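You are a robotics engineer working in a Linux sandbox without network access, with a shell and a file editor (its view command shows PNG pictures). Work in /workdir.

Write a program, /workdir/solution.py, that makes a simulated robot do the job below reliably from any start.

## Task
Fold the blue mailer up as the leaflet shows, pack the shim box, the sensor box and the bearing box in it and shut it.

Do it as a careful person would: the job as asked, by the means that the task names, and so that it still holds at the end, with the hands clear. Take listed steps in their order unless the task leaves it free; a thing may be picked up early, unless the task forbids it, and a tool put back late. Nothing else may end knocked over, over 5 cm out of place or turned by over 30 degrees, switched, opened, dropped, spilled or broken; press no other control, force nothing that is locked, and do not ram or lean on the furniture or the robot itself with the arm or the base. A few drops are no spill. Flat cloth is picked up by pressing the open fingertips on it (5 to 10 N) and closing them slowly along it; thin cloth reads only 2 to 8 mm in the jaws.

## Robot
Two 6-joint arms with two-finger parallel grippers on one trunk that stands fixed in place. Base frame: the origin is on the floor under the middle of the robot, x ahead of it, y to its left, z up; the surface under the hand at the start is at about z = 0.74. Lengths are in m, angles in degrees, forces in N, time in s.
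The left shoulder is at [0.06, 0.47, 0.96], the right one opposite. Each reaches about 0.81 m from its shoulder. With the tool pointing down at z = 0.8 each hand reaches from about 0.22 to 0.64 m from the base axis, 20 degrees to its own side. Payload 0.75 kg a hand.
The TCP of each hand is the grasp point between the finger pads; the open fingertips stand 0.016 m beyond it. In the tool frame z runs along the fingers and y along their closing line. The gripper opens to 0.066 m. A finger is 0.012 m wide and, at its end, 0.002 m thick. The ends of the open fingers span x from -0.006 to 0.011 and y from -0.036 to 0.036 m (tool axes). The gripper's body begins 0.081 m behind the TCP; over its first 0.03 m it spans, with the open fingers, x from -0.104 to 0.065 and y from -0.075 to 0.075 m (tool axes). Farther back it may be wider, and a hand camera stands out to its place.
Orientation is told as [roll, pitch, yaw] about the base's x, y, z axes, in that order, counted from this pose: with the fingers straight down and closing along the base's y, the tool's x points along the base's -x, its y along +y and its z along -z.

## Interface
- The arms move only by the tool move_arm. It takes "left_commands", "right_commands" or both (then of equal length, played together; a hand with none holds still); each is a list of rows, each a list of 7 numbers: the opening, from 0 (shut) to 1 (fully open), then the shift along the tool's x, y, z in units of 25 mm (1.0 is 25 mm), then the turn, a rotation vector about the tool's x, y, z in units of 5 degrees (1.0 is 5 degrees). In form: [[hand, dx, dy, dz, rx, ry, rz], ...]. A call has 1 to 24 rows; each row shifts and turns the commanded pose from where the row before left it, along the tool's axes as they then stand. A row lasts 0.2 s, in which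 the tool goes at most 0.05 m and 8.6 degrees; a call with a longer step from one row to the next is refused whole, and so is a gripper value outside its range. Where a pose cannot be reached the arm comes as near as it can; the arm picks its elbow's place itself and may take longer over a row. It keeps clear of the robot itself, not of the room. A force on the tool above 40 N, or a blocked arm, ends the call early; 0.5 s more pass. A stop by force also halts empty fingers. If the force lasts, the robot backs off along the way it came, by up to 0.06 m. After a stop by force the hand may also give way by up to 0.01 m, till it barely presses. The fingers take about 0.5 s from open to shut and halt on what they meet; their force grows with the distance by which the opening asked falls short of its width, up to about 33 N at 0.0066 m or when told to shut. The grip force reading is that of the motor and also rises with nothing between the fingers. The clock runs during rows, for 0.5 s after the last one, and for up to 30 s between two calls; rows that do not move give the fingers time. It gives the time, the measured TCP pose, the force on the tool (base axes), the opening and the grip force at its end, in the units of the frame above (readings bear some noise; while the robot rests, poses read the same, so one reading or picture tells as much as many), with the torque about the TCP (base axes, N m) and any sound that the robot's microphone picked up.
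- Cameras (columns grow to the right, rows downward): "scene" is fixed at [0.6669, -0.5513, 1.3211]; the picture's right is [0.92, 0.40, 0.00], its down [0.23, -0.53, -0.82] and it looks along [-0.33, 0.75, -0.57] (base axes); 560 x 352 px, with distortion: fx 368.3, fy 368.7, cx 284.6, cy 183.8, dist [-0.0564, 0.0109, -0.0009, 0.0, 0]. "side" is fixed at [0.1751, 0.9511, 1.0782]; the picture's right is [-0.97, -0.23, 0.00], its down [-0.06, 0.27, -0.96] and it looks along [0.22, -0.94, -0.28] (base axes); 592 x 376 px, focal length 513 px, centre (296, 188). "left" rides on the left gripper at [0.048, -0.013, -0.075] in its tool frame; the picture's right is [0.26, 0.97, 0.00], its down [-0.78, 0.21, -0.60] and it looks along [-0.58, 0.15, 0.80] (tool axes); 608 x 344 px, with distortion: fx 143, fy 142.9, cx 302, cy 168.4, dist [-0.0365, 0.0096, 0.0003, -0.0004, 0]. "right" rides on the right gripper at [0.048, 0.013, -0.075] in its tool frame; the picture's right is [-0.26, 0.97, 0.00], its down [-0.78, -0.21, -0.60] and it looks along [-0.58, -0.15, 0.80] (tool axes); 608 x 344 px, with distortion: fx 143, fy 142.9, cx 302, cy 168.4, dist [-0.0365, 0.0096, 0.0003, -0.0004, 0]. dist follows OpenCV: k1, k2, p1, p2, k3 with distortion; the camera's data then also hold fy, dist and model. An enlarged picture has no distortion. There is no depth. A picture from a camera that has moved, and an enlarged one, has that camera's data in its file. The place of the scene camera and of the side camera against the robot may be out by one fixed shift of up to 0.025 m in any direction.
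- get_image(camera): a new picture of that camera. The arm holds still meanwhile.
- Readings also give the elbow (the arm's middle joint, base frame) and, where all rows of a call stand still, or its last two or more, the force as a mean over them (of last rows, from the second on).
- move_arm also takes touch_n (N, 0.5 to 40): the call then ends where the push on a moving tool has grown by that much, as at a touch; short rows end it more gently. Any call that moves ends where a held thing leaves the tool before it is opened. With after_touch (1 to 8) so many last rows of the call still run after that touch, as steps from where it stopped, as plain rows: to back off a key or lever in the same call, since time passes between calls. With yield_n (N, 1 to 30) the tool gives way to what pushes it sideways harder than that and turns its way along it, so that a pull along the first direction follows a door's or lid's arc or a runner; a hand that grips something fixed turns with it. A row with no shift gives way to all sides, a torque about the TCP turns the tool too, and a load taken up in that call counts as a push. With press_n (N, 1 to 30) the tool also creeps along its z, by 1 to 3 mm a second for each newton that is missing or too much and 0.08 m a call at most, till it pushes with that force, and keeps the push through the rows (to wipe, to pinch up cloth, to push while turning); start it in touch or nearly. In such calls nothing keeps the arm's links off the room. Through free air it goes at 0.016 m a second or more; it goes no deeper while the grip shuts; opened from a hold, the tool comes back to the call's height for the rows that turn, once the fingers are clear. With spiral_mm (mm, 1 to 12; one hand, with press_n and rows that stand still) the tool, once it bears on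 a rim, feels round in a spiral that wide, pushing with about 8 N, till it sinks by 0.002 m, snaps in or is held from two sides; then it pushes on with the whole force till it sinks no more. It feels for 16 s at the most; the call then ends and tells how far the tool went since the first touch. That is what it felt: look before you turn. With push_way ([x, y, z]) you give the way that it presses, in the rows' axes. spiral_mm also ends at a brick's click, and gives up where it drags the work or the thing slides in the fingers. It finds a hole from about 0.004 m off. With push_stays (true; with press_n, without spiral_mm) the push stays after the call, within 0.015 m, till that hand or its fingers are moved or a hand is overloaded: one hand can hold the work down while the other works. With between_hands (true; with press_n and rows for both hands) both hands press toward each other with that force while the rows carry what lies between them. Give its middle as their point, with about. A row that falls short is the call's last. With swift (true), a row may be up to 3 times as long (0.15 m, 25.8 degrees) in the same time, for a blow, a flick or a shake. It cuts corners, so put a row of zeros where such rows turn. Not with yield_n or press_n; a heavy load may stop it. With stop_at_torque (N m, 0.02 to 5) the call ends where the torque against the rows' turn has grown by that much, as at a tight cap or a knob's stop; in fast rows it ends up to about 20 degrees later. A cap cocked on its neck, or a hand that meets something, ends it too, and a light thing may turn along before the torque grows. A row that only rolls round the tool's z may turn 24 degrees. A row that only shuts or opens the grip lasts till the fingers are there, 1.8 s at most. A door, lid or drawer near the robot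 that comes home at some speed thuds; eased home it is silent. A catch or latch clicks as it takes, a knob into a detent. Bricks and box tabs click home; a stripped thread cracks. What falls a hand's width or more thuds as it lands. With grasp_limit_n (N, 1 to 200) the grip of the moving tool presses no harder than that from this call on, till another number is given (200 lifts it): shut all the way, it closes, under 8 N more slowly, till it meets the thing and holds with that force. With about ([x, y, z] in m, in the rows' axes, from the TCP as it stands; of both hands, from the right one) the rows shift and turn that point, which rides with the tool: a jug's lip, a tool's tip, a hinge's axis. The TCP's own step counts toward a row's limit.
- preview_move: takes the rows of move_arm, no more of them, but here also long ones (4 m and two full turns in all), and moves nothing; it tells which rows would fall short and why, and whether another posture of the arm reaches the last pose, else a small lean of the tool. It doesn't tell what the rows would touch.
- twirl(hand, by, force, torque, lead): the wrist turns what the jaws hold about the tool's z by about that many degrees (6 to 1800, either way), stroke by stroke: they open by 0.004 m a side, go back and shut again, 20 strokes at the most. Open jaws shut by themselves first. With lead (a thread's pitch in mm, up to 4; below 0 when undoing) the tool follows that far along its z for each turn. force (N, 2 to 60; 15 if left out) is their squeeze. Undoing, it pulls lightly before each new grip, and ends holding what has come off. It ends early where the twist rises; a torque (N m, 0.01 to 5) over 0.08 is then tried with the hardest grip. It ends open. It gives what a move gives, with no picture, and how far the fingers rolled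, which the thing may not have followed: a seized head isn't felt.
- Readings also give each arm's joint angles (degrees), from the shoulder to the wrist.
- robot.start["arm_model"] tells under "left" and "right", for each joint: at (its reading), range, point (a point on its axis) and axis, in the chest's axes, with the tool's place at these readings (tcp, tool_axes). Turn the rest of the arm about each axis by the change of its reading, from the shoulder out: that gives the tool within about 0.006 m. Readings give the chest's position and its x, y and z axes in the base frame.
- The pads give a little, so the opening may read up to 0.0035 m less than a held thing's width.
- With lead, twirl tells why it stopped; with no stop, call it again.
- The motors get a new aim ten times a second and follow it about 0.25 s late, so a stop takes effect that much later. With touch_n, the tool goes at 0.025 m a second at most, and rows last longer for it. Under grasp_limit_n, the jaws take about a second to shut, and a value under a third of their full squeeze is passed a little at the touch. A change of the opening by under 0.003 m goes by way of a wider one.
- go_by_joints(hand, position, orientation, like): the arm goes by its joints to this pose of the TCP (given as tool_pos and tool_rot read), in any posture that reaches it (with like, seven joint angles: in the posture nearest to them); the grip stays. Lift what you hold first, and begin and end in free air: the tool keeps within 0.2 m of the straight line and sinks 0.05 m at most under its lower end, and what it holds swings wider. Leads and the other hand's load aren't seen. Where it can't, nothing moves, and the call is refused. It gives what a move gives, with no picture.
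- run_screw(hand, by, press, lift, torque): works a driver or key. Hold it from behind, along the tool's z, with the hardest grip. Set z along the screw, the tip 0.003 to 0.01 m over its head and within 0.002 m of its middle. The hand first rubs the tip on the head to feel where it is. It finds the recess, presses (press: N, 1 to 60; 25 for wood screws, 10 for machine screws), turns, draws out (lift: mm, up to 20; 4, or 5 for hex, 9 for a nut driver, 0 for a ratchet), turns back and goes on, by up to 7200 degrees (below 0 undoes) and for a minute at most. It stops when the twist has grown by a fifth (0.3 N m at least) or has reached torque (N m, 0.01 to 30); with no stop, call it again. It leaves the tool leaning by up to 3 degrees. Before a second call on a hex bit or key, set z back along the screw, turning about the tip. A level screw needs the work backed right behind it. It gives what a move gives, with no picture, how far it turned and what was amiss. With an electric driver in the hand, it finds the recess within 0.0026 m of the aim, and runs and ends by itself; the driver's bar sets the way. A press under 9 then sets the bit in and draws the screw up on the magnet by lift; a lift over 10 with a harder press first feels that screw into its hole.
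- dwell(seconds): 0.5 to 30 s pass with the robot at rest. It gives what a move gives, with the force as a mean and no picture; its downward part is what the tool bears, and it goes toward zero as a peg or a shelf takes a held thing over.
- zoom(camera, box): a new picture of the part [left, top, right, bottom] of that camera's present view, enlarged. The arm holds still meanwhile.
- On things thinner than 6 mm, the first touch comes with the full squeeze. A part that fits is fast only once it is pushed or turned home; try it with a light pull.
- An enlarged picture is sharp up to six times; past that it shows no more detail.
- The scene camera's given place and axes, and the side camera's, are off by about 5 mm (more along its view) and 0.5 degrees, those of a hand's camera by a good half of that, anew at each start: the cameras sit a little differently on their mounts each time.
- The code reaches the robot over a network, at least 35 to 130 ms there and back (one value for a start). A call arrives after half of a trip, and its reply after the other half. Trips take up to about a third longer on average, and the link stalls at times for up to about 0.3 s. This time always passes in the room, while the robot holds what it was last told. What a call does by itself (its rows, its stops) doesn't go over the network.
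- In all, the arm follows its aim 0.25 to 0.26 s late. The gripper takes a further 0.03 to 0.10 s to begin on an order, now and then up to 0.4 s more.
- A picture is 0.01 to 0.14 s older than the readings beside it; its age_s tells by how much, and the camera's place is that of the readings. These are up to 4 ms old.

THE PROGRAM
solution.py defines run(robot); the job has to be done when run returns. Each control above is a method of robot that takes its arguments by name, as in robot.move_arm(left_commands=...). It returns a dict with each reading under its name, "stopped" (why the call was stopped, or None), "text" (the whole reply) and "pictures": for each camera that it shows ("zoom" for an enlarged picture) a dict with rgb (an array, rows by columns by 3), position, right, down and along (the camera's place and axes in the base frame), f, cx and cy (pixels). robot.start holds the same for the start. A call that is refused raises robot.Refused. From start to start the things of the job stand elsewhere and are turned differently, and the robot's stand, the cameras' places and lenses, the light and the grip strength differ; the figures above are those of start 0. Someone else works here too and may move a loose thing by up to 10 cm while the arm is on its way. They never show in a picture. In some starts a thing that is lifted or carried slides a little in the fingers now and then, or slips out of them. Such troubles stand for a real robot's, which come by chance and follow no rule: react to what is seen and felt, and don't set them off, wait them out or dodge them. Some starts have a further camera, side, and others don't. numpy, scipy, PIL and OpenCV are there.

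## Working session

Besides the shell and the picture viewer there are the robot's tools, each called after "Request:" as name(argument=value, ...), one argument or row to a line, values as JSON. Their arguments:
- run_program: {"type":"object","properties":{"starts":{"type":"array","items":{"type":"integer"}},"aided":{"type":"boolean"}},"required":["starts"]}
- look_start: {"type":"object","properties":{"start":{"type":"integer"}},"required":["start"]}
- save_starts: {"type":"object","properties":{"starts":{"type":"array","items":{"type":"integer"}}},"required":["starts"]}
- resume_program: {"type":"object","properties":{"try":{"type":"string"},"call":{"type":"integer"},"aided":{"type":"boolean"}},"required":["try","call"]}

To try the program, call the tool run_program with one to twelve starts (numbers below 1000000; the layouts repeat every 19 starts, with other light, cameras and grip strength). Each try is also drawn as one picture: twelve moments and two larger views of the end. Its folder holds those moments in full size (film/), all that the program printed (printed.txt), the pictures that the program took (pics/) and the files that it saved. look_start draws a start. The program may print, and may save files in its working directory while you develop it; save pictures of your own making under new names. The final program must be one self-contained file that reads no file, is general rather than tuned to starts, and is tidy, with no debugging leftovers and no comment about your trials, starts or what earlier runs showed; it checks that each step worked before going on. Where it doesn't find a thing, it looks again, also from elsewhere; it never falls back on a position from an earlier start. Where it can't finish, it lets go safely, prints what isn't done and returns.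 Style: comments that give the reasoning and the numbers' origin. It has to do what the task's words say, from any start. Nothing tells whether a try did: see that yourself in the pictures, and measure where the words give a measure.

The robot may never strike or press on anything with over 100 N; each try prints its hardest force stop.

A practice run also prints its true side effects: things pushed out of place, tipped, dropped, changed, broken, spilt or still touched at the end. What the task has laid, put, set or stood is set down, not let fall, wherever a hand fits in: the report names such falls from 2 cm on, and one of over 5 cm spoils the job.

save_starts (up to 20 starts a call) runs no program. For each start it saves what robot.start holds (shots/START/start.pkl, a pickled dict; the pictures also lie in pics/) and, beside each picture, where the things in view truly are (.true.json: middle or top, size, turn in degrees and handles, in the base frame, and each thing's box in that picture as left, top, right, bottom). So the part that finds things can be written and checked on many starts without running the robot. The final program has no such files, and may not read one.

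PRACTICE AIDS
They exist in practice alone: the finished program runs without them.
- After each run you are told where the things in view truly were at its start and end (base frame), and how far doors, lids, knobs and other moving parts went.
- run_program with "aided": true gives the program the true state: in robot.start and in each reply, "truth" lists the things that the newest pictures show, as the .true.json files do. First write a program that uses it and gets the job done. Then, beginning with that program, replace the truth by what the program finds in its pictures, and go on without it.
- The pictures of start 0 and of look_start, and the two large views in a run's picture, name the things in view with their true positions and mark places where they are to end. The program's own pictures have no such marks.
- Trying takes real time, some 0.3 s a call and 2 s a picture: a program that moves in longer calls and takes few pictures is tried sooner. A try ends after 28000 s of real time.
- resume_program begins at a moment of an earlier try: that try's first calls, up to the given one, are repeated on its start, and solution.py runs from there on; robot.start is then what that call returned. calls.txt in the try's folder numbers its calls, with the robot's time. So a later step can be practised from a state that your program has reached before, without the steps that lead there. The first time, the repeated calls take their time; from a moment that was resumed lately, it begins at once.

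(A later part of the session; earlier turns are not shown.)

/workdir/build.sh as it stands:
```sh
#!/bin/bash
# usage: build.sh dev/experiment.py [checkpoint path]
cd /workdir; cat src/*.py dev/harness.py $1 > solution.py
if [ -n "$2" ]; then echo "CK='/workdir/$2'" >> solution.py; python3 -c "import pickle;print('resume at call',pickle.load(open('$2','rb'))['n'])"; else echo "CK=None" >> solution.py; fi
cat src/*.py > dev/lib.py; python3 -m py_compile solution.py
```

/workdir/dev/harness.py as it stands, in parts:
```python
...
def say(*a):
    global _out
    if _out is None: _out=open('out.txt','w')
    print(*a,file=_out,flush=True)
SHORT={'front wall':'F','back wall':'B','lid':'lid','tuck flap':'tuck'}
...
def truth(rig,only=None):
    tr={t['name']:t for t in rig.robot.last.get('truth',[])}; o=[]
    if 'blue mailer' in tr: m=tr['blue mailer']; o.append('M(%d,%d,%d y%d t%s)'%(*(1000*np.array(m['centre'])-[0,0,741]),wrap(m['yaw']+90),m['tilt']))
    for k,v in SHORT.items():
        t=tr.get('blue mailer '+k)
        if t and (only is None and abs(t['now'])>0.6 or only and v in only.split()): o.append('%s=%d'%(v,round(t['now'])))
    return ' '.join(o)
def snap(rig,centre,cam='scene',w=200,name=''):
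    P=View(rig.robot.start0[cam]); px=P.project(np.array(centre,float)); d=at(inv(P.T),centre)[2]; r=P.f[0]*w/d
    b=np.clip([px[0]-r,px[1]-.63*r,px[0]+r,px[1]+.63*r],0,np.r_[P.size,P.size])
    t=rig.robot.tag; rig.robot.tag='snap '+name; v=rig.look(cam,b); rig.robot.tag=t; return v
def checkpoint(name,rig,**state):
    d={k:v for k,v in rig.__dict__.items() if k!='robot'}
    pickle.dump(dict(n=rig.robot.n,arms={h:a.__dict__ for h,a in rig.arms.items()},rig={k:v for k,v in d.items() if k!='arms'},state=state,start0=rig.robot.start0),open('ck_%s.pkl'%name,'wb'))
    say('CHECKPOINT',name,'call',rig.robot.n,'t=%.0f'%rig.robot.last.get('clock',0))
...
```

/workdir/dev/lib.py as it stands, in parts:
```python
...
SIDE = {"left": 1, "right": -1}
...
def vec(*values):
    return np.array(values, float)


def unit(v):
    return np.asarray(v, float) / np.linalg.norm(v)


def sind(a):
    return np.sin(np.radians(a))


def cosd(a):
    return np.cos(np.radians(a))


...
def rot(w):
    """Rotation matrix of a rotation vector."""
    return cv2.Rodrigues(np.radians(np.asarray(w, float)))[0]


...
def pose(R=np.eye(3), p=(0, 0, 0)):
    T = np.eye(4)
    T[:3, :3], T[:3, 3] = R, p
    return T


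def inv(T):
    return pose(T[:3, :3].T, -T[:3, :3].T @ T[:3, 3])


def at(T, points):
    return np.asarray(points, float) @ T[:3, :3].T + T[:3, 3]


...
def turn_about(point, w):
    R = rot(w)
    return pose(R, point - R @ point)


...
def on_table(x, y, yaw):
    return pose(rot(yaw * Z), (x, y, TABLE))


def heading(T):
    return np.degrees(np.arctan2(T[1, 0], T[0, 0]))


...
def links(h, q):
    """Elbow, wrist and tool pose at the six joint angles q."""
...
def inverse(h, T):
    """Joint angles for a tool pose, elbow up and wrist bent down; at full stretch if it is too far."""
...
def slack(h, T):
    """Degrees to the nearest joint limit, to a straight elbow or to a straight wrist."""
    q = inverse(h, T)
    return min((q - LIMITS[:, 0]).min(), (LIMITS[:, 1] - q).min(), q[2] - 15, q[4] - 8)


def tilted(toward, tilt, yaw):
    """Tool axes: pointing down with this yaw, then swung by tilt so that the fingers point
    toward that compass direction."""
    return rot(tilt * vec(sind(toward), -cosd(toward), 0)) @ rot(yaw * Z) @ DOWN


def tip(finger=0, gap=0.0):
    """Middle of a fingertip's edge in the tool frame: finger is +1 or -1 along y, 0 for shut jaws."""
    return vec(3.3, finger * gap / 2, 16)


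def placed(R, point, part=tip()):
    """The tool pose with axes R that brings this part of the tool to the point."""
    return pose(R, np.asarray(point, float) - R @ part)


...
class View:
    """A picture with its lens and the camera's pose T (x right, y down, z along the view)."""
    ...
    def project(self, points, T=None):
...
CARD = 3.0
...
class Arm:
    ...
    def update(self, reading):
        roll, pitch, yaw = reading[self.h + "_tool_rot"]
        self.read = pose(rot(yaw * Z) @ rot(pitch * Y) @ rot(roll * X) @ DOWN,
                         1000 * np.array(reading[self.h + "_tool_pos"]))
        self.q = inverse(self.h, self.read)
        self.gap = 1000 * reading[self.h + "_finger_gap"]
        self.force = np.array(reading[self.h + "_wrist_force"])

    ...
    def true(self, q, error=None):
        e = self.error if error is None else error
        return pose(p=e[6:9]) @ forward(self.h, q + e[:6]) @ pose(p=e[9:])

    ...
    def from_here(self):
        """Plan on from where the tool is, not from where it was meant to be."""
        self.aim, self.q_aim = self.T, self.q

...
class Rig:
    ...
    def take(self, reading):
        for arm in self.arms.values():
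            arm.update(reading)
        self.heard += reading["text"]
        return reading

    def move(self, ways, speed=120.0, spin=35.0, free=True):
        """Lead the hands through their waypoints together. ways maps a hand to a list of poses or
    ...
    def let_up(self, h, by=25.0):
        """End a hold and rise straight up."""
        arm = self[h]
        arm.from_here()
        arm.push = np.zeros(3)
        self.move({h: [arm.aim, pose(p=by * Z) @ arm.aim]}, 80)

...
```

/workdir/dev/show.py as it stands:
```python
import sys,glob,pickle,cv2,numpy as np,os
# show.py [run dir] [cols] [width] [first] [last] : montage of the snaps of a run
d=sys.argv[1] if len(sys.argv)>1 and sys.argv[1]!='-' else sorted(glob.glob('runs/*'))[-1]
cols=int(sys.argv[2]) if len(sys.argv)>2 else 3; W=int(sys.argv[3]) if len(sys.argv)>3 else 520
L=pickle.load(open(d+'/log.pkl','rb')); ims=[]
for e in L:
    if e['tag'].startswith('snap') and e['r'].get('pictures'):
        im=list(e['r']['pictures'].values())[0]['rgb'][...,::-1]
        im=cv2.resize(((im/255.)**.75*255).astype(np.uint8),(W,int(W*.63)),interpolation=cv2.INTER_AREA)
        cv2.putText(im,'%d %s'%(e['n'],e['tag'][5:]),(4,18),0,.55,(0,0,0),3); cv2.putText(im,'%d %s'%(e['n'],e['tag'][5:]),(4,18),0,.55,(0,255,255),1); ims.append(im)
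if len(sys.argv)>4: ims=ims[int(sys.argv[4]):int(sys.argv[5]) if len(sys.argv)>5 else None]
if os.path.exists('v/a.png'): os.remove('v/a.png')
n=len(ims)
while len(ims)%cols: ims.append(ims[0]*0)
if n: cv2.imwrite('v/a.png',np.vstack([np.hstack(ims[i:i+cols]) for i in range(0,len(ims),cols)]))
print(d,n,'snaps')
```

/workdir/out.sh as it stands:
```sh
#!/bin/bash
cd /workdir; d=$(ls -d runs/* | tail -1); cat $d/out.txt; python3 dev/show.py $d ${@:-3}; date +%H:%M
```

View /workdir/v/a.png

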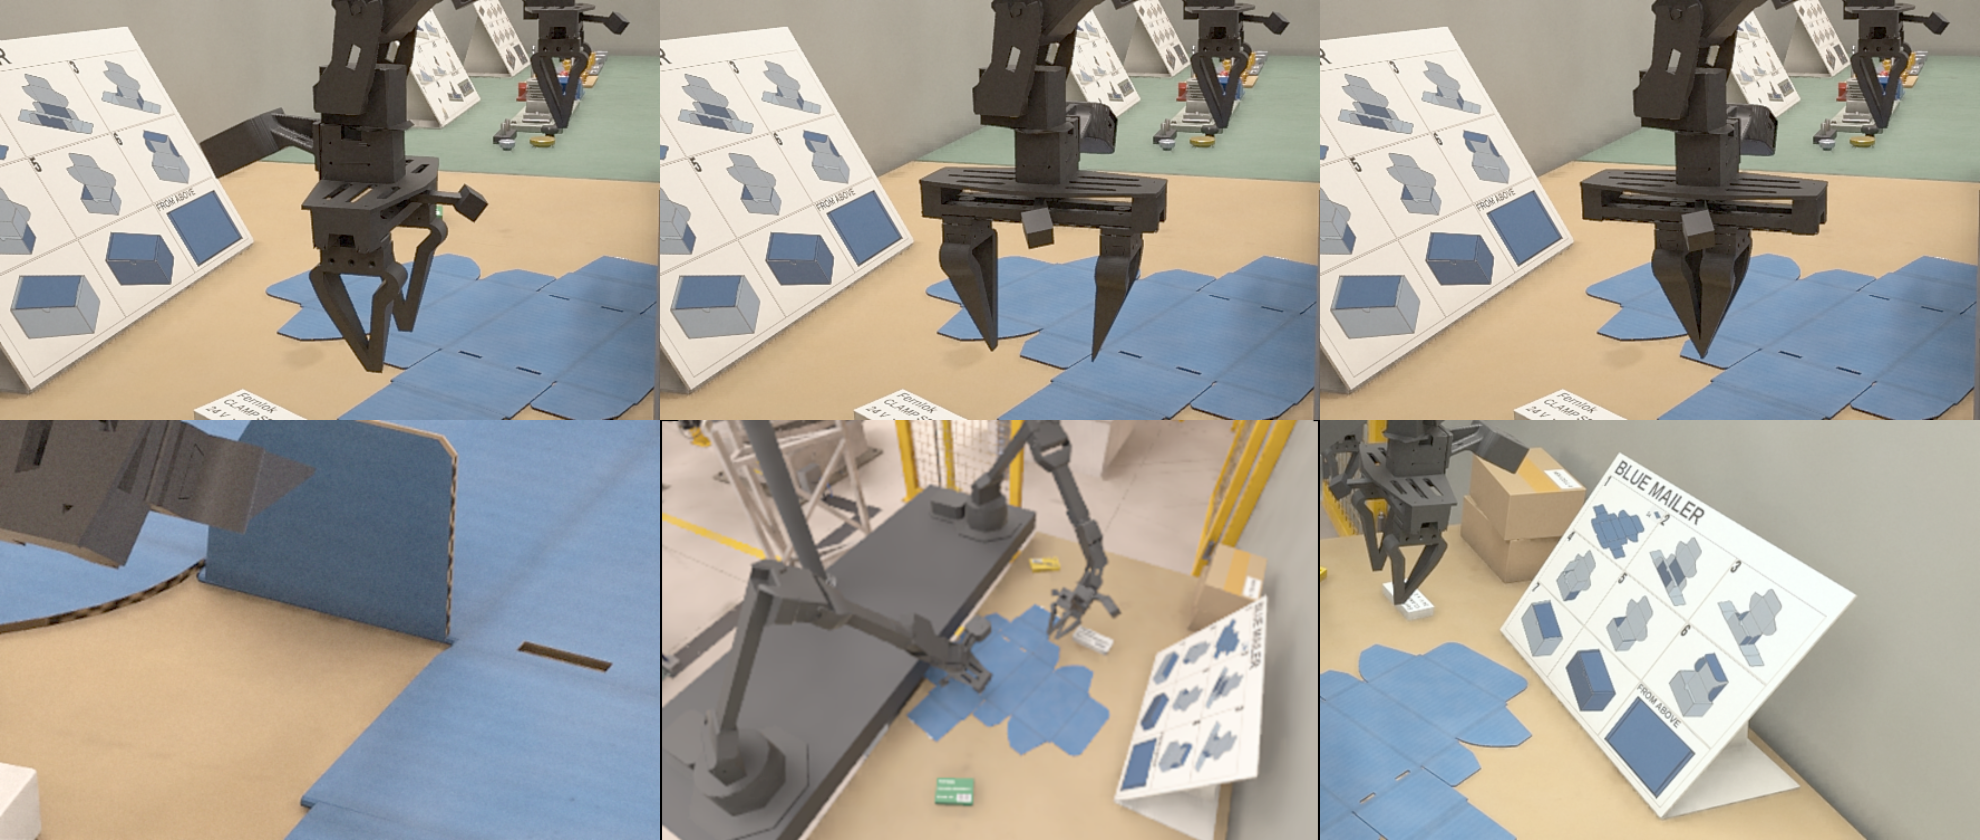

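```bash
cd /workdir && cat > dev/model.py <<'EOF'
import sys,pickle,itertools,glob,json; sys.path.insert(0,'/workdir/dev'); from lib import *
from scipy.spatial import ConvexHull
np.set_printoptions(precision=1,suppress=True,linewidth=200)
def box(x,y,z): return np.array(list(itertools.product(x,y,z)),float)
def hand_parts(h,gap):
    P={}
    for s in (1,-1):
        f=np.vstack([box((-1.4,8),(0,2.4),(16,)),box((-33,25),(4.5,25),(-46,)),box((-25,17),(6,32),(-78,))])
        P['finger%+d'%s]=(f+(0,gap/2,0))*(1,s,1)
    P['rail']=box((-33,22),(-80,80),(-78,-110))
    P['camera']=box((22,66),-12.7*SIDE[h]+vec(-11,11),(-68,-98))
    P['motor']=box((-30,22),(-23,23),(-110,-215))
    P['bracket']=np.vstack([box((-104,),(-23,23),(-81,-112)),box((-30,),(-23,23),(-120,-150))])
    return P
def draw_hull(im,view,P,col,k=1):
    px=view.project(P)*k+(k-1)/2
    cv2.polylines(im,[np.int32(px[ConvexHull(px).vertices]*16)],True,col,1,cv2.LINE_AA,4)
def draw_line(im,view,a,b,col,k=1):
    P=np.linspace(a,b,30); P=P[at(inv(view.T),P)[:,2]>50]
    if len(P)>1: cv2.polylines(im,[np.int32((view.project(P)*k+(k-1)/2)*16)],False,col,1,cv2.LINE_AA,4)
def bright(rgb,k=1,g=.6): return cv2.resize(((rgb[...,::-1]/255.)**g*255).astype(np.uint8),None,fx=k,fy=k,interpolation=cv2.INTER_CUBIC)
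def start(n): return pickle.load(open('/workdir/shots/%d/start.pkl'%n,'rb'))
def true_things(n):
    T={}
    for f in glob.glob('/workdir/shots/%d/pics/*.true.json'%n):
        for t in json.load(open(f))['things']: T[t['name']]=t
    return T
def true_blank(n):
    m=true_things(n)['blue mailer']; return on_table(1000*m['centre'][0],1000*m['centre'][1],m['yaw']+90)
EOF
cat > dev/env1.py <<'EOF'
from model import *
ims=[]
for n in (0,3,5,10,11,16):
    v=View(start(n)['pictures']['scene']); im=bright(v.rgb,1.5,.45); k=1.5
    for x,z,c in ((160,833,(0,255,0)),(160,783,(0,255,255)),(150,740,(255,0,255))): draw_line(im,v,(x,-600,z),(x,600,z),c,k)
    for x in (600,650,700): draw_line(im,v,(x,-300,740),(x,300,740),(0,0,255),k)
    for y in (-300,0,300): draw_line(im,v,(600,y,740),(700,y,740),(0,0,255),k)
    ims.append(cv2.resize(im,(840,528)))
cv2.imwrite('v/a.png',np.vstack([np.hstack(ims[i:i+2]) for i in (0,2,4)]))
for n in range(19):
    T=true_things(n); b=true_blank(n); print(n,b[:2,3],round(heading(b)),[(k[:3],np.round(at(inv(b),1000*np.array(T[k+' box']['centre']))[:2]).tolist()) for k in ('shim','sensor','bearing') if k+' box' in T], 'side' in start(n)['pictures'])
EOF
python3 dev/env1.py
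```

```text
0 [278. 151.] -21 [('shi', [-73.0, 287.0]), ('sen', [78.0, 298.0]), ('bea', [331.0, -243.0])] True
1 [298. -24.] 29 [('shi', [264.0, 396.0]), ('sen', [337.0, 199.0]), ('bea', [-235.0, -276.0])] True
2 [242.  35.] 0 [('shi', [-11.0, 325.0]), ('sen', [223.0, 230.0]), ('bea', [158.0, -446.0])] True
3 [298.  39.] -14 [('shi', [-129.0, 404.0]), ('sen', [155.0, 229.0]), ('bea', [159.0, -297.0])] True
4 [326.  52.] -12 [('shi', [-116.0, 363.0]), ('sen', [119.0, 335.0]), ('bea', [196.0, -195.0])] True
5 [325. -38.] 0 [('shi', [-39.0, 348.0]), ('sen', [162.0, 326.0]), ('bea', [-63.0, -319.0])] True
6 [280.  10.] 38 [('shi', [256.0, 291.0]), ('sen', [357.0, 163.0]), ('bea', [-153.0, -312.0])] True
7 [264.  54.] -7 [('shi', [36.0, 382.0]), ('sen', [170.0, 220.0]), ('bea', [233.0, -426.0])] True
8 [263.  25.] -7 [('shi', [-85.0, 294.0]), ('sen', [130.0, 336.0]), ('bea', [56.0, -365.0])] True
9 [295.  95.] -12 [('shi', [-53.0, 380.0]), ('sen', [166.0, 255.0]), ('bea', [31.0, -337.0])] True
10 [262. -91.] 6 [('shi', [243.0, 188.0]), ('sen', [43.0, 341.0]), ('bea', [202.0, -360.0])] True
11 [292.  50.] -3 [('shi', [149.0, 273.0]), ('sen', [10.0, 448.0]), ('bea', [-15.0, -305.0])] True
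12 [238. 156.] 13 [('shi', [320.0, 150.0]), ('sen', [143.0, 235.0]), ('bea', [-107.0, -480.0])] True
13 [287. 149.] -28 [('shi', [-162.0, 275.0]), ('sen', [-93.0, 316.0]), ('bea', [350.0, -224.0])] True
14 [338.  41.] -9 [('shi', [-54.0, 330.0]), ('sen', [133.0, 304.0]), ('bea', [245.0, -366.0])] True
15 [299.  33.] -3 [('shi', [184.0, 242.0]), ('sen', [-76.0, 349.0]), ('bea', [91.0, -370.0])] True
16 [250.   0.] -4 [('shi', [9.0, 338.0]), ('sen', [178.0, 338.0]), ('bea', [76.0, -332.0])] True
17 [325.  24.] -29 [('shi', [-98.0, 280.0]), ('sen', [97.0, 330.0]), ('bea', [222.0, -373.0])] True
18 [314. -28.] -17 [('shi', [-108.0, 223.0]), ('sen', [29.0, 342.0]), ('bea', [219.0, -276.0])] True
```

View /workdir/v/a.png

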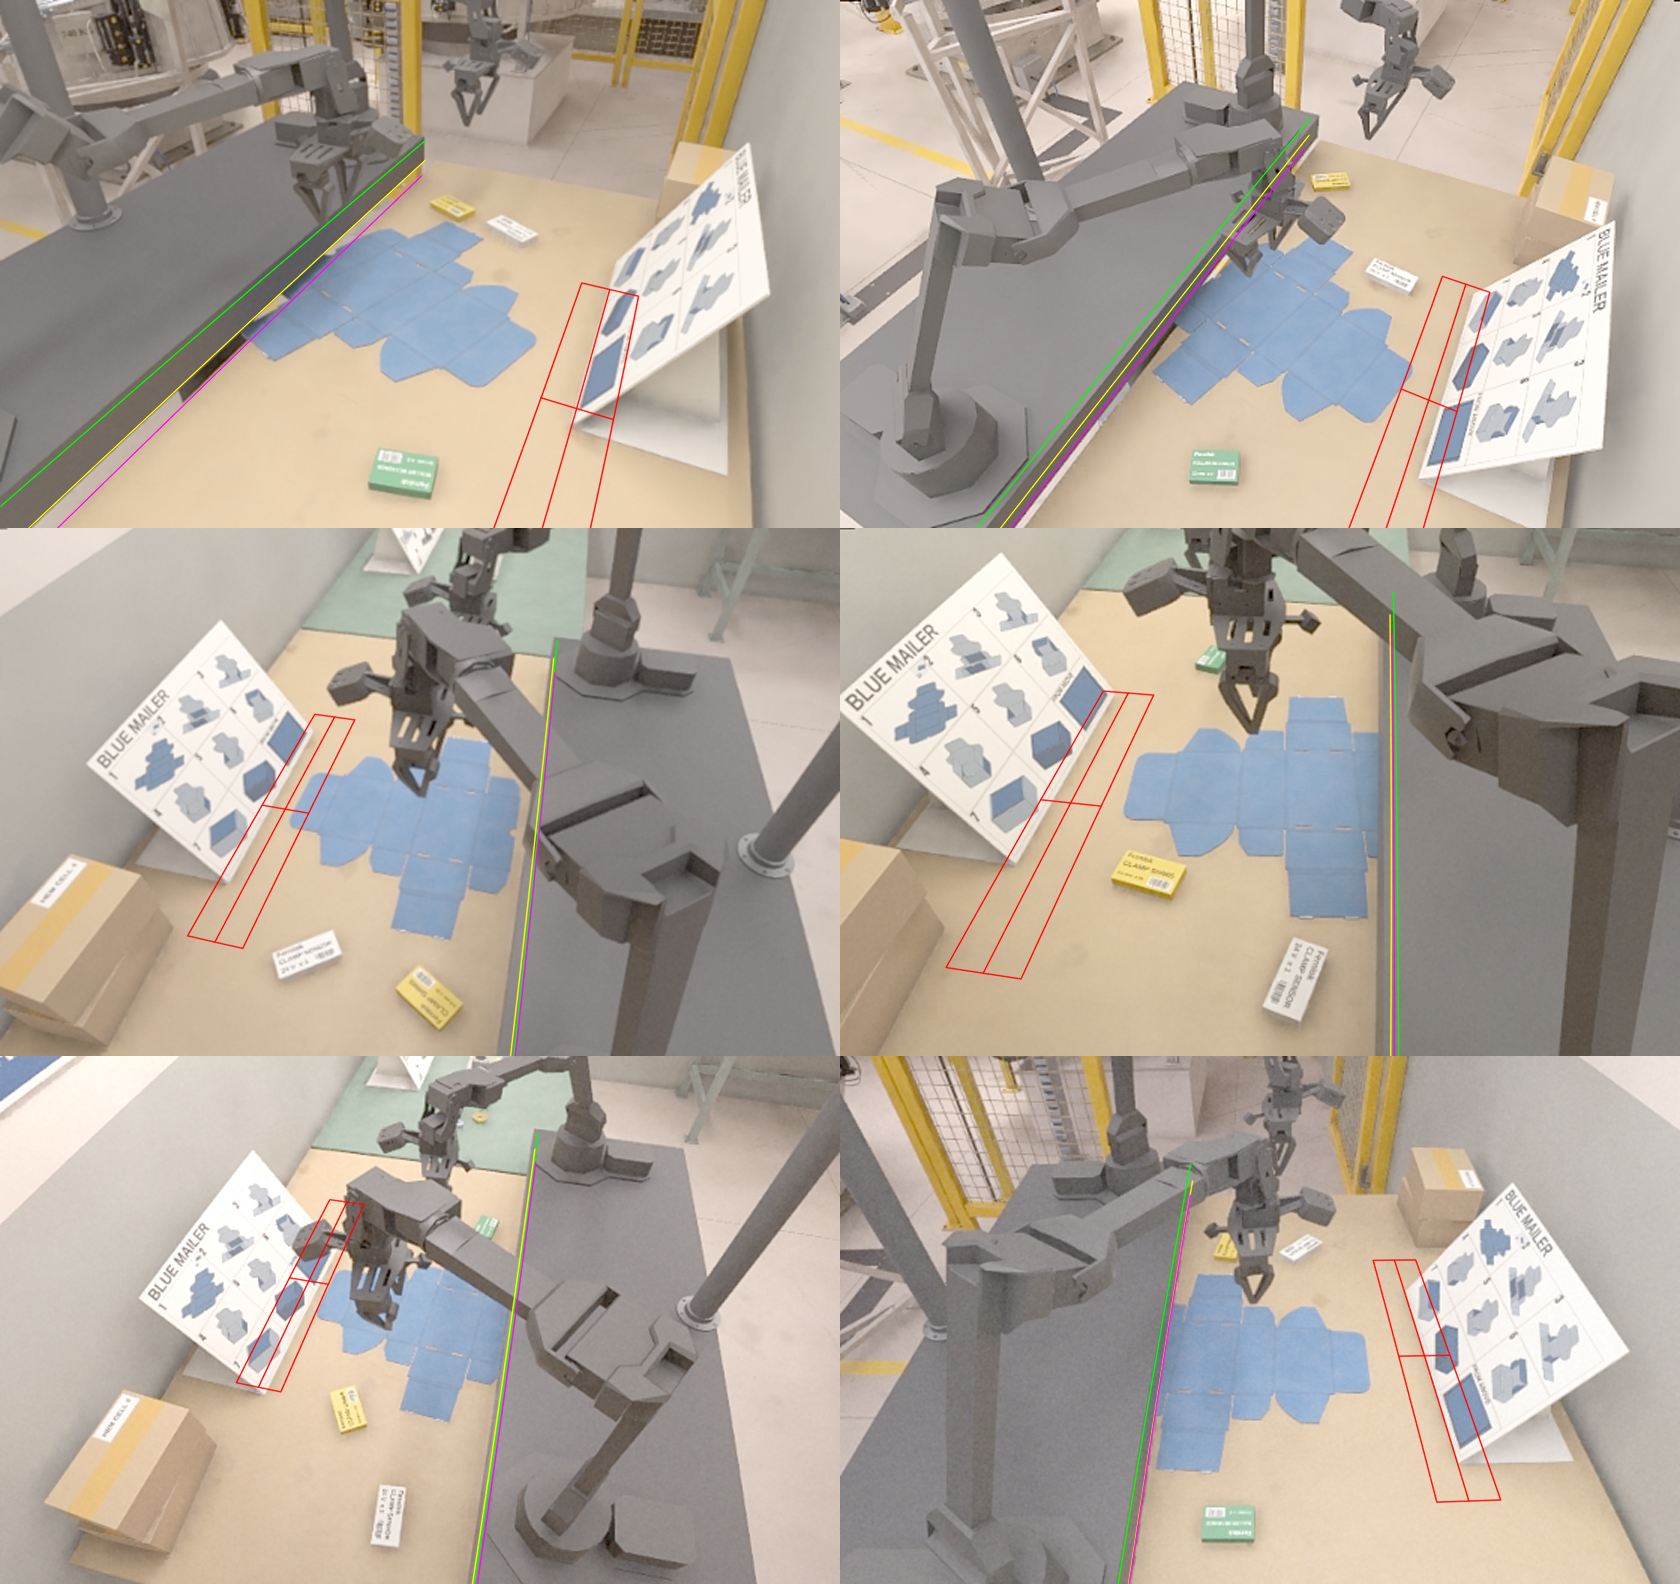

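```bash
cd /workdir
cat >> dev/model.py <<'EOF'

def _sym(p): return p+[(x,-y) for x,y in p[::-1]]
PANELS={'floor':(None,None,None,_sym([(-56.5,93.2),(56.5,93.2)])),
 'F':('floor',(-56.5,0),Y,_sym([(-129.5,90),(-56.5,90)])),
 'B':('floor',(56.5,0),-Y,_sym([(56.5,90),(129.5,90)])),
 'lid':('B',(129.5,0),-Y,_sym([(129.5,82.5),(239.3,82.5)])),
 'tuck':('lid',(239.3,0),-Y,_sym([(239.3,77.7),(283.5,77.7),(299,71.3),(305.5,55.7)]))}
for _n,_s in (('L',1),('R',-1)):
    _m=lambda p:[(x,_s*y) for x,y in p][::_s]
    _ear=[(60,90),(60,138),(64.5,142.5),(111.5,142.5),(125.5,117),(127,90)]
    PANELS[_n+'be']=('B',(0,90*_s),_s*X,_m(_ear)); PANELS[_n+'fe']=('F',(0,90*_s),_s*X,_m([(-x,y) for x,y in _ear[::-1]]))
    PANELS[_n+'wing']=('lid',(0,82.2*_s),_s*X,_m([(131.5,82.5),(137.6,104),(148.8,120),(178.5,146.2),(210.5,146.2),(232,82.5)]))
    PANELS[_n+'out']=('floor',(0,93.2*_s),_s*X,_m([(-58,93.2),(-58,166.2),(58,166.2),(58,93.2)]))
    PANELS[_n+'top']=(_n+'out',(0,166.2*_s),_s*X,_m([(-53.7,166.2),(-53.7,173.1),(53.7,173.1),(53.7,166.2)]))
    PANELS[_n+'in']=(_n+'top',(0,173.1*_s),_s*X,_m([(-53.7,173.1),(-51,245),(51,245),(53.7,173.1)]))
def frames(ang):
    T={'floor':np.eye(4)}
    for n,(par,p,ax,_) in PANELS.items():
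        if par: T[n]=T[par]@turn_about(vec(*p,1.5),ang.get(n,0)*ax)
    return T
def slab(n): p=np.array(PANELS[n][3],float); return np.vstack([np.c_[p,np.full(len(p),z)] for z in (0,3)])
def gjk(A,B):
    """distance between convex hulls (Frank-Wolfe / Gilbert); 0 if they meet"""
    from scipy.optimize import nnls
    M=np.vstack([np.c_[A.T,-B.T],np.r_[np.ones(len(A)),np.zeros(len(B))]*1e4,np.r_[np.zeros(len(A)),np.ones(len(B))]*1e4])
    return nnls(M,vec(0,0,0,1e4,1e4),maxiter=2000)[1]
def arm_parts(h,T,gap):
    P={k:at(T,v) for k,v in hand_parts(h,gap).items()}
    e,w,_=links(h,inverse(h,T)); u=unit(w-e); a=unit(np.cross(u,Z)); b=np.cross(u,a)
    P['forearm']=np.array([c+28*(i*a+j*b) for c in (e,w+20*u) for i in (1,-1) for j in (1,-1)])
    return P
ROOM={'table':box((0,900),(-700,700),(700,740)),'plate':box((-200,172),(-620,620),(783,835)),
      'leaflet':np.vstack([box((640,800),(-250,320),(740,)),box((760,),(-250,320),(1020,))])}
def clear(h,T,gap,blank,ang,other=None,skip=(),lim=12):
    """list of (distance, hand part, thing) below lim"""
    H=arm_parts(h,T,gap); O=dict(ROOM); F=frames(ang)
    O.update({n:at(blank@F[n],slab(n)) for n in PANELS})
    if other is not None: O.update({'o_'+k:v for k,v in arm_parts(*other).items()})
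    out=[]
    for a,A in H.items():
        for b,Bp in O.items():
            if b in skip or (a,b) in skip: continue
            if (np.maximum(A.min(0)-Bp.max(0),Bp.min(0)-A.max(0))>lim).any(): continue
            c=A.mean(0); d=gjk(A-c,Bp-c)
            if d<lim: out.append((round(d,1),a,b))
    return sorted(out)
def report(tag,h,T,gap,blank,ang,other=None,skip=(),lim=8):
    print(tag,'slack %.0f'%slack(h,T),'q',np.round(inverse(h,T)).astype(int),' '.join('%s/%s:%.0f'%(a.replace('finger','f'),b,d) for d,a,b in clear(h,T,gap,blank,ang,other,skip,lim)))
def sketch(items,blank,ang,dirs=((200,25),(90,0),(180,0),(180,89)),size=380,span=520,centre=(0,0,70)):
    """painter's-algorithm orthographic views; items = [(h,T,gap)]"""
    S=[(at(blank@frames(ang)[n],slab(n)),(230,160,90)) for n in PANELS]
    for it in items:
        if isinstance(it,np.ndarray): S.append((it,(80,200,80))); continue
        h,T,gap=it; S+=[(v,(90,90,200) if h=='left' else (90,170,170)) for v in arm_parts(h,T,gap).values()]
    S.append((ROOM['plate'].clip((100,-300,0),(999,300,999)),(120,120,120)))
    ims=[]; c=at(blank,centre)
    for az,el in dirs:
        w=blank[:3,:3]@vec(cosd(az)*cosd(el),sind(az)*cosd(el),sind(el)); r=unit(np.cross(Z,w)); u=np.cross(w,r); k=size/span
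        im=np.full((size,size,3),255,np.uint8); zb=np.full((size,size),-1e9); gx,gy=np.meshgrid(np.arange(size),np.arange(size))
        for P,col in S:
            if col==(120,120,120) and w[0]<-.3 and el<60: continue
            Q=np.c_[(P-c)@r*k+size/2,size/2-(P-c)@u*k,(P-c)@w*k]; hull=ConvexHull(Q)
            for s,eq in zip(hull.simplices,hull.equations):
                if eq[2]<1e-3: continue
                m=np.zeros((size,size),np.uint8); cv2.fillConvexPoly(m,np.int32(np.round(Q[s,:2])),1); m=m>0
                d=np.clip(-(eq[0]*gx+eq[1]*gy+eq[3])/eq[2],Q[s,2].min(),Q[s,2].max()); m&=d>zb; zb[m]=d[m]
                im[m]=np.clip(np.array(col)*(0.65+0.3*eq[2]-0.2*eq[1]+.15*eq[0]),0,255)
        if el==0: cv2.line(im,(0,int(size/2+centre[2]*k)),(size,int(size/2+centre[2]*k)),(0,0,0),1)
        ims.append(im)
    return np.hstack(ims)
EOF
cat > dev/p1.py <<'EOF'
from model import *
blank=on_table(310,0,0); B=blank[:3,:3]; h='left'; ims=[]
hold=('right',placed(B@tilted(90,30,90),at(blank,(-10,-70,5.3))),66)
for th,roll,tilt,gap,ear in ((12,0,50,66,44),(30,20,55,66,35),(60,50,60,66,20),(90,80,60,66,0),(120,100,60,50,0),(150,120,60,35,0)):
    ang=dict(B=th,Lbe=ear); P=at(blank@frames(ang)['B'],(56.5+58,78,0))
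    R=B@tilted(-90,tilt,0)@rot(roll*Z)
    if (R[:,1]@(B@X))<0 and roll>0: R=B@tilted(-90,tilt,0)@rot(-roll*Z)
    T=placed(R,P,tip(1,gap)); report(str(th),h,T,gap,blank,ang,hold)
    if th in (12,90,150): ims.append(sketch([(h,T,gap),hold],blank,ang))
cv2.imwrite('v/a.png',np.vstack(ims))
EOF
cd dev && ln -sfn ../v v && time python3 p1.py
```

```text
12 slack 28 q [ 34  42  97  81  40 -32] f+1/B:0 f+1/Lbe:0 f+1/Lwing:4 f+1/lid:6
30 slack 31 q [ 34  39 103  90  43 -61] f+1/B:0 f+1/Lbe:0 f+1/Lwing:0 f+1/lid:4
60 slack 35 q [  35   35  113  102   47 -103] f+1/B:0 f+1/Lbe:0 f+1/Lwing:0 f+1/lid:2 rail/Lwing:3
90 slack 35 q [  37   32  121  109   47 -140] f+1/B:0 f+1/Lbe:0 rail/Lwing:0 f+1/lid:3 f+1/Lwing:3
120 slack 8 q [  39   33  125  115   48 -167] f+1/B:0 rail/Lwing:0 f+1/Lbe:1 f+1/lid:6 f+1/Lwing:8
150 slack 9 q [ 40  37 126 121  50 166] f+1/B:0 f-1/Lwing:0 f+1/Lbe:2 camera/Lin:6
real	0m1.646s
user	0m1.613s
sys	0m0.133s
```

View /workdir/v/a.png

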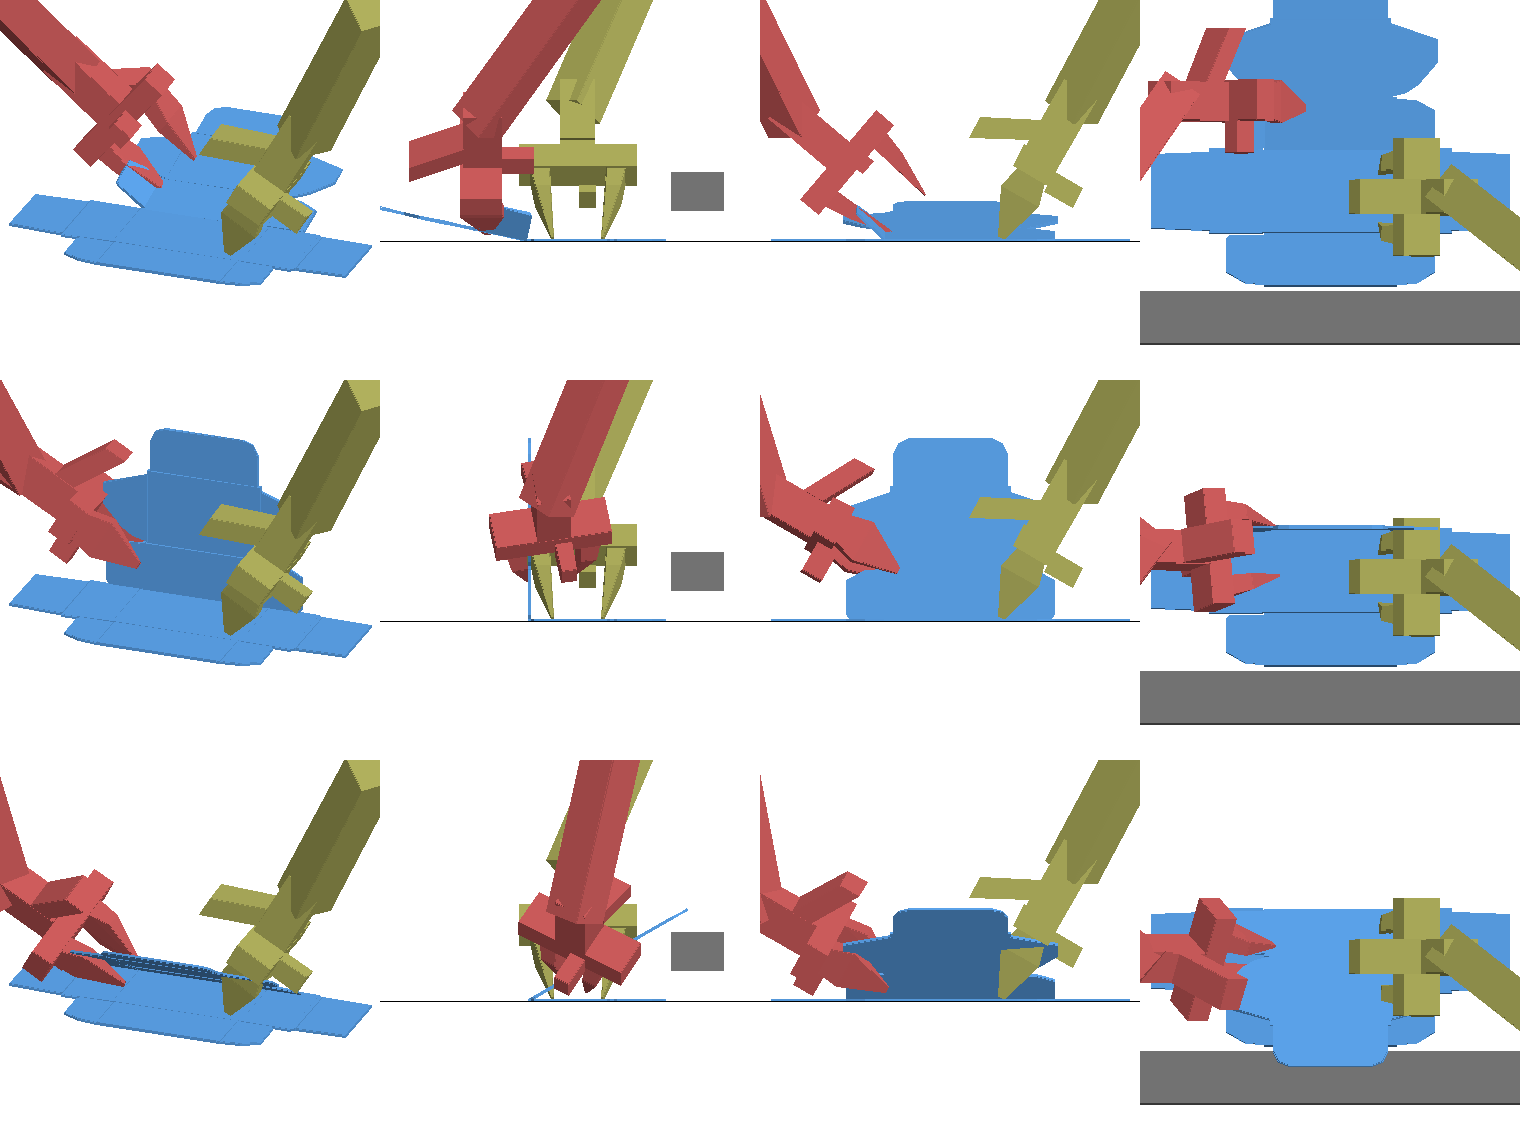

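```bash
cd /workdir && cat >> dev/harness.py <<'EOF'
def now(rig,short):
    n='blue mailer '+{v:k for k,v in SHORT.items()}[short]
    t={t['name']:t for t in rig.robot.last['truth']}.get(n); return t['now'] if t else np.nan
def true_place(rig):
    m={t['name']:t for t in rig.robot.last['truth']}['blue mailer']; return on_table(1000*m['centre'][0],1000*m['centre'][1],m['yaw']+90)
EOF
cat > dev/x6.py <<'EOF'
def experiment(rig,blank=None):
    fix=blank@inv(true_place(rig))
    snap(rig,at(blank,(100,60,30)),'side',200)
    h='right'; a=rig[h]; grip=placed(tilted(90,25,90),(0,-40,CARD+2))
    rig.move({h:[(pose(p=30*Z)@blank@grip,66)]}); rig.hold(h,blank@grip,6)
    rel=inv(blank)@a.T; goal=on_table(330,0,0)
    for i in range(3):
        rig.move({h:[goal@rel]*2},40,15); say('drag',at(a.T@inv(rel),(0,0,0)),heading(a.T@inv(rel)),truth(rig))
        a.push[:2]+=0.35*(goal@rel-a.T)[:2,3]
    rig.let_up(h); blank=fix@true_place(rig); B=blank[:3,:3]; say(truth(rig))
    grip=placed(tilted(90,35,90),(0,-158,CARD+2.7))
    rig.move({h:[pose(p=30*Z)@blank@grip]}); rig.hold(h,blank@grip,10); blank=fix@true_place(rig); B=blank[:3,:3]
    checkpoint('held',rig,blank=blank)
    h='left'; a=rig[h]; part=tip(1,66)
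    def rep(t,only=None): say(t,at(inv(blank)@a.T,part),truth(rig,only))
    def to(x,y,z,t=50,roll=0): return placed(B@tilted(-90,t,0)@rot(-roll*Z),at(blank,(x,y,z)),part)
    x,y,L=108,142.5,52.5
    for attempt in range(3):
        rig.move({h:[to(x,y+8,40),to(x,y+4,8)]},80)
        rig.move({h:[to(x,y+4,0)]},20,free=False); rep('down')
        z=at(inv(blank)@a.T,part)[2]; a.from_here(); a.push=B@vec(0,-2.5,-2)
        rig.move({h:[to(x,y-3,z)]*2},20); rep('  in')
        for k in (1,0,-1,-2):
            a.push=B@vec(0,-2.5,-k); rig.move({h:[a.aim]*2}); rep('  unload')
        a.push=B@vec(0,-2,0)
        rig.move({h:[to(x,y-3-L*(1-cosd(t)),z+L*sind(t)) for t in (5,10,15,20,25)]},20); rep('up')
        rig.take(rig.robot.dwell(seconds=5))
        a.push=np.zeros(3); a.from_here()
        rig.move({h:[to(x,y+6,L*sind(25)),to(x,y+6,6)]},40); rep('back')
        if now(rig,'Lbe')>6: break
    rig.move({h:[to(x,y+6,3),to(x,y-15,3),to(112,100,3),to(114,78,3)]},30); rep('under'); snap(rig,at(blank,(100,60,30)),'side',200)
    checkpoint('under',rig,blank=blank)
    for th,roll,t in ((15,0,50),(30,20,55),(45,35,58),(60,50,60),(75,65,60),(90,80,60)):
        rig.move({h:[to(56.5+58*cosd(th)+1.5*sind(th),78,1.5+58*sind(th)-1.5*cosd(th),t,roll)]},30); rep('B %d'%th)
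        if th in (45,90): snap(rig,at(blank,(100,60,60)),'side',220)
    rig.take(rig.robot.dwell(seconds=12)); rep('held')
    for th,roll,t in ((60,50,60),(35,35,58)):
        rig.move({h:[to(56.5+58*cosd(th)+1.5*sind(th),78,1.5+58*sind(th)-1.5*cosd(th),t,roll)]},30); rep('B %d'%th)
    snap(rig,at(blank,(100,60,60)),'side',220)
EOF
./build.sh dev/x6.py runs/010_start3/ck_cal.pkl
```

```text
resume at call 28
```

Request:
resume_program(
  try="010_start3",
  call=28,
  aided=true,
)

```text
start 3: the program ran to its end; ended at 137 s after 62 calls; force stops 0; side effects: spares box right side is still touched; spares box right roll is still touched; spares box left back ear is still touched; picture: runs/014_start3/film.png
truly, at the start (base frame, m): blue mailer middle [0.298, 0.039, 0.741], turned -104.0 degrees; shim box middle [0.271, 0.462, 0.748], turned -147.0 degrees; blue mailer inside top [0.301, 0.038, 0.743], turned -104.0 degrees; sensor box middle [0.504, 0.224, 0.748], turned -7.0 degrees; bearing box middle [0.38, -0.288, 0.748], turned 25.0 degrees; blue mailer right back ear middle [0.358, -0.095, 0.741], turned to 0.0 degrees (shut 90.0, open 0.0); blue mailer back wall middle [0.388, 0.016, 0.741], turned to -0.0 degrees (shut 90.0, open 0.0); blue mailer right outer wall middle [0.266, -0.087, 0.741], turned to -0.0 degrees (shut 90.0, open 0.0); blue mailer right wall top middle [0.256, -0.126, 0.741], turned to 0.0 degrees (shut 90.0, open 0.0); blue mailer right lid wing middle [0.449, -0.112, 0.741], turned to 0.0 degrees (shut 90.0, open 0.0); blue mailer lid middle [0.476, -0.006, 0.741], turned to -0.0 degrees (shut 90.0, open 0.0); blue mailer left inner wall middle [0.349, 0.242, 0.741], turned to 0.0 degrees (shut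 90.0, open 0.0); blue mailer right inner wall middle [0.246, -0.164, 0.741], turned to 0.0 degrees (shut 90.0, open 0.0); blue mailer right front ear middle [0.18, -0.05, 0.741], turned to -0.0 degrees (shut 90.0, open 0.0); blue mailer left wall top middle [0.339, 0.204, 0.741], turned to 0.0 degrees (shut 90.0, open 0.0); blue mailer front wall middle [0.208, 0.062, 0.741], turned to -0.0 degrees (shut 90.0, open 0.0)
truly, at the end (base frame, m): blue mailer middle [0.349, 0.009, 0.742], turned -106.0 degrees; shim box middle [0.271, 0.462, 0.748], turned -147.0 degrees; blue mailer inside top [0.353, 0.008, 0.743], turned -106.0 degrees; sensor box middle [0.518, 0.22, 0.748], turned -6.0 degrees; bearing box middle [0.38, -0.288, 0.748], turned 25.0 degrees; blue mailer right wall top middle [0.303, -0.154, 0.741], turned to 0.2 degrees (shut 90.0, open 0.0); blue mailer right inner wall middle [0.292, -0.192, 0.742], turned to 0.0 degrees (shut 90.0, open 0.0); blue mailer right outer wall middle [0.313, -0.116, 0.741], turned to -0.1 degrees (shut 90.0, open 0.0); blue mailer left back ear middle [0.467, 0.092, 0.755], turned to 32.4 degrees (shut 90.0, open 0.0); blue mailer back wall middle [0.438, -0.016, 0.742], turned to -0.0 degrees (shut 90.0, open 0.0); blue mailer right front ear middle [0.229, -0.077, 0.742], turned to 0.2 degrees (shut 90.0, open 0.0); blue mailer left lid wing middle [0.555, 0.064, 0.742], turned to 0.3 degrees (shut 90.0, open 0.0); blue mailer right back ear middle [0.406, -0.126, 0.742], turned to 0.2 degrees (shut 90.0, open 0.0); blue mailer left outer wall middle [0.384, 0.134, 0.742], turned to 0.1 degrees (shut 90.0, open 0.0); blue mailer lid middle [0.526, -0.041, 0.741], turned to 0.0 degrees (shut 90.0, open 0.0); blue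 mailer left wall top middle [0.395, 0.173, 0.742], turned to -0.1 degrees (shut 90.0, open 0.0)
truly, parts that move: blue mailer right back ear turns from 90 (shut) to 0 (open) degrees: 0 at the start, 0 to 0.2 on the way, 0.2 at the end; blue mailer back wall turns from 90 (shut) to 0 (open) degrees: -0 at the start, -0 to -0 on the way, -0 at the end; blue mailer right outer wall turns from 90 (shut) to 0 (open) degrees: -0 at the start, -0.1 to 0.5 on the way, -0.1 at the end; blue mailer right wall top turns from 90 (shut) to 0 (open) degrees: 0 at the start, 0 to 1.5 on the way, 0.2 at the end; blue mailer right lid wing turns from 90 (shut) to 0 (open) degrees: 0 at the start, 0 to 0 on the way, 0 at the end; blue mailer lid turns from 90 (shut) to 0 (open) degrees: -0 at the start, -0 to -0 on the way, 0 at the end; blue mailer left inner wall turns from 90 (shut) to 0 (open) degrees: 0 at the start, 0 to 0 on the way, -0 at the end; blue mailer right inner wall turns from 90 (shut) to 0 (open) degrees: 0 at the start, 0 to 0 on the way, 0 at the end
```

```bash
cd /workdir && ./out.sh 3
```

```text
drag [312.1  10.7 740.4] 2.0568698503632827 M(313,22,0 y-9 t0)
drag [325.1   5.2 739.8] 1.0098495289800498 M(324,18,0 y-9 t0)
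drag [332.8   1.  740.1] 0.26842405140860465 M(330,15,0 y-10 t0)
M(330,14,0 y-10 t0)
CHECKPOINT held call 46 t=55
down [109.9 147.    2.2] M(330,14,1 y-9 t0)
  in [110.7 145.7   2.5] M(330,14,1 y-9 t0)
  unload [112.2 143.2   2.7] M(330,14,1 y-9 t0)
  unload [113.2 141.9   2.9] M(330,14,1 y-10 t0) Rtop=1
  unload [113.2 141.8   2.9] M(330,14,1 y-10 t0) Rtop=1
  unload [113.6 141.5   3. ] M(330,14,1 y-10 t0) Rtop=1
up [107.8 140.7  17.7] M(330,14,4 y-9 t1) Lbe=8 Rtop=2
back [108.3 149.7   5. ] M(330,14,1 y-10 t0) Rtop=2
down [107.1 144.4   2.2] M(330,14,1 y-10 t0) Rtop=2
  in [108.2 143.7   2.3] M(330,14,1 y-10 t0) Rtop=2
  unload [109.2 141.8   2.5] M(330,14,1 y-10 t0) Rtop=2
  unload [110.5 141.3   2.8] M(330,14,1 y-10 t0) Rtop=1
  unload [110.6 141.2   2.8] M(330,13,1 y-10 t0) Rtop=1
  unload [111.8 140.3   3.4] M(331,13,1 y-10 t0) Lbe=1 Rtop=1
up [ 99.6 128.1  18.7] M(331,13,1 y-10 t0) Rtop=2
back [108.7 149.2   5.1] M(330,13,1 y-10 t0) Rtop=1
down [107.6 145.2   2.4] M(330,13,1 y-10 t0) Rtop=1
  in [109.2 142.9   2.4] M(330,13,1 y-10 t0) Rtop=1
  unload [109.8 141.7   2.6] M(330,13,1 y-10 t0) Rtop=1
  unload [110.4 140.7   2.6] M(331,13,1 y-10 t0) Rtop=1
  unload [111.4 140.1   3.2] M(331,13,1 y-10 t0) Lbe=1 Rtop=1
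  unload [112.2 139.7   4. ] M(332,13,1 y-10 t0) Lbe=1 Rtop=1
up [100.6 129.7  20. ] M(331,13,1 y-10 t0) Lbe=1 Rtop=1
back [107.3 149.1   7.8] M(331,13,1 y-10 t0) Lbe=1 Rtop=1
under [144.4 127.3   2.5] M(351,9,1 y-16 t0) Rtop=1
CHECKPOINT under call 78 t=114
B 15 [143.8 126.8   9.1] M(351,9,1 y-16 t0) Lbe=7 Rtop=1
B 30 [139.6 116.8  35.2] M(349,9,1 y-16 t0) Lbe=41
B 45 [117.9  89.4  56.1] M(349,9,0 y-16 t0) Lbe=73
B 60 [71.  66.3 42.2] M(349,9,1 y-16 t0) Lbe=34
B 75 [64.1 69.3 51.3] M(349,9,1 y-16 t0) Lbe=34
B 90 [51.7 72.9 55.1] M(349,9,1 y-16 t0) Lbe=34
held [52.  73.  57.6] M(349,9,1 y-16 t0) Lbe=34
B 60 [82.  74.7 53.3] M(349,9,1 y-16 t0) Lbe=34
B 35 [102.3  76.6  33.7] M(349,9,1 y-16 t0) Lbe=33
runs/014_start3 5 snaps
06:02
```

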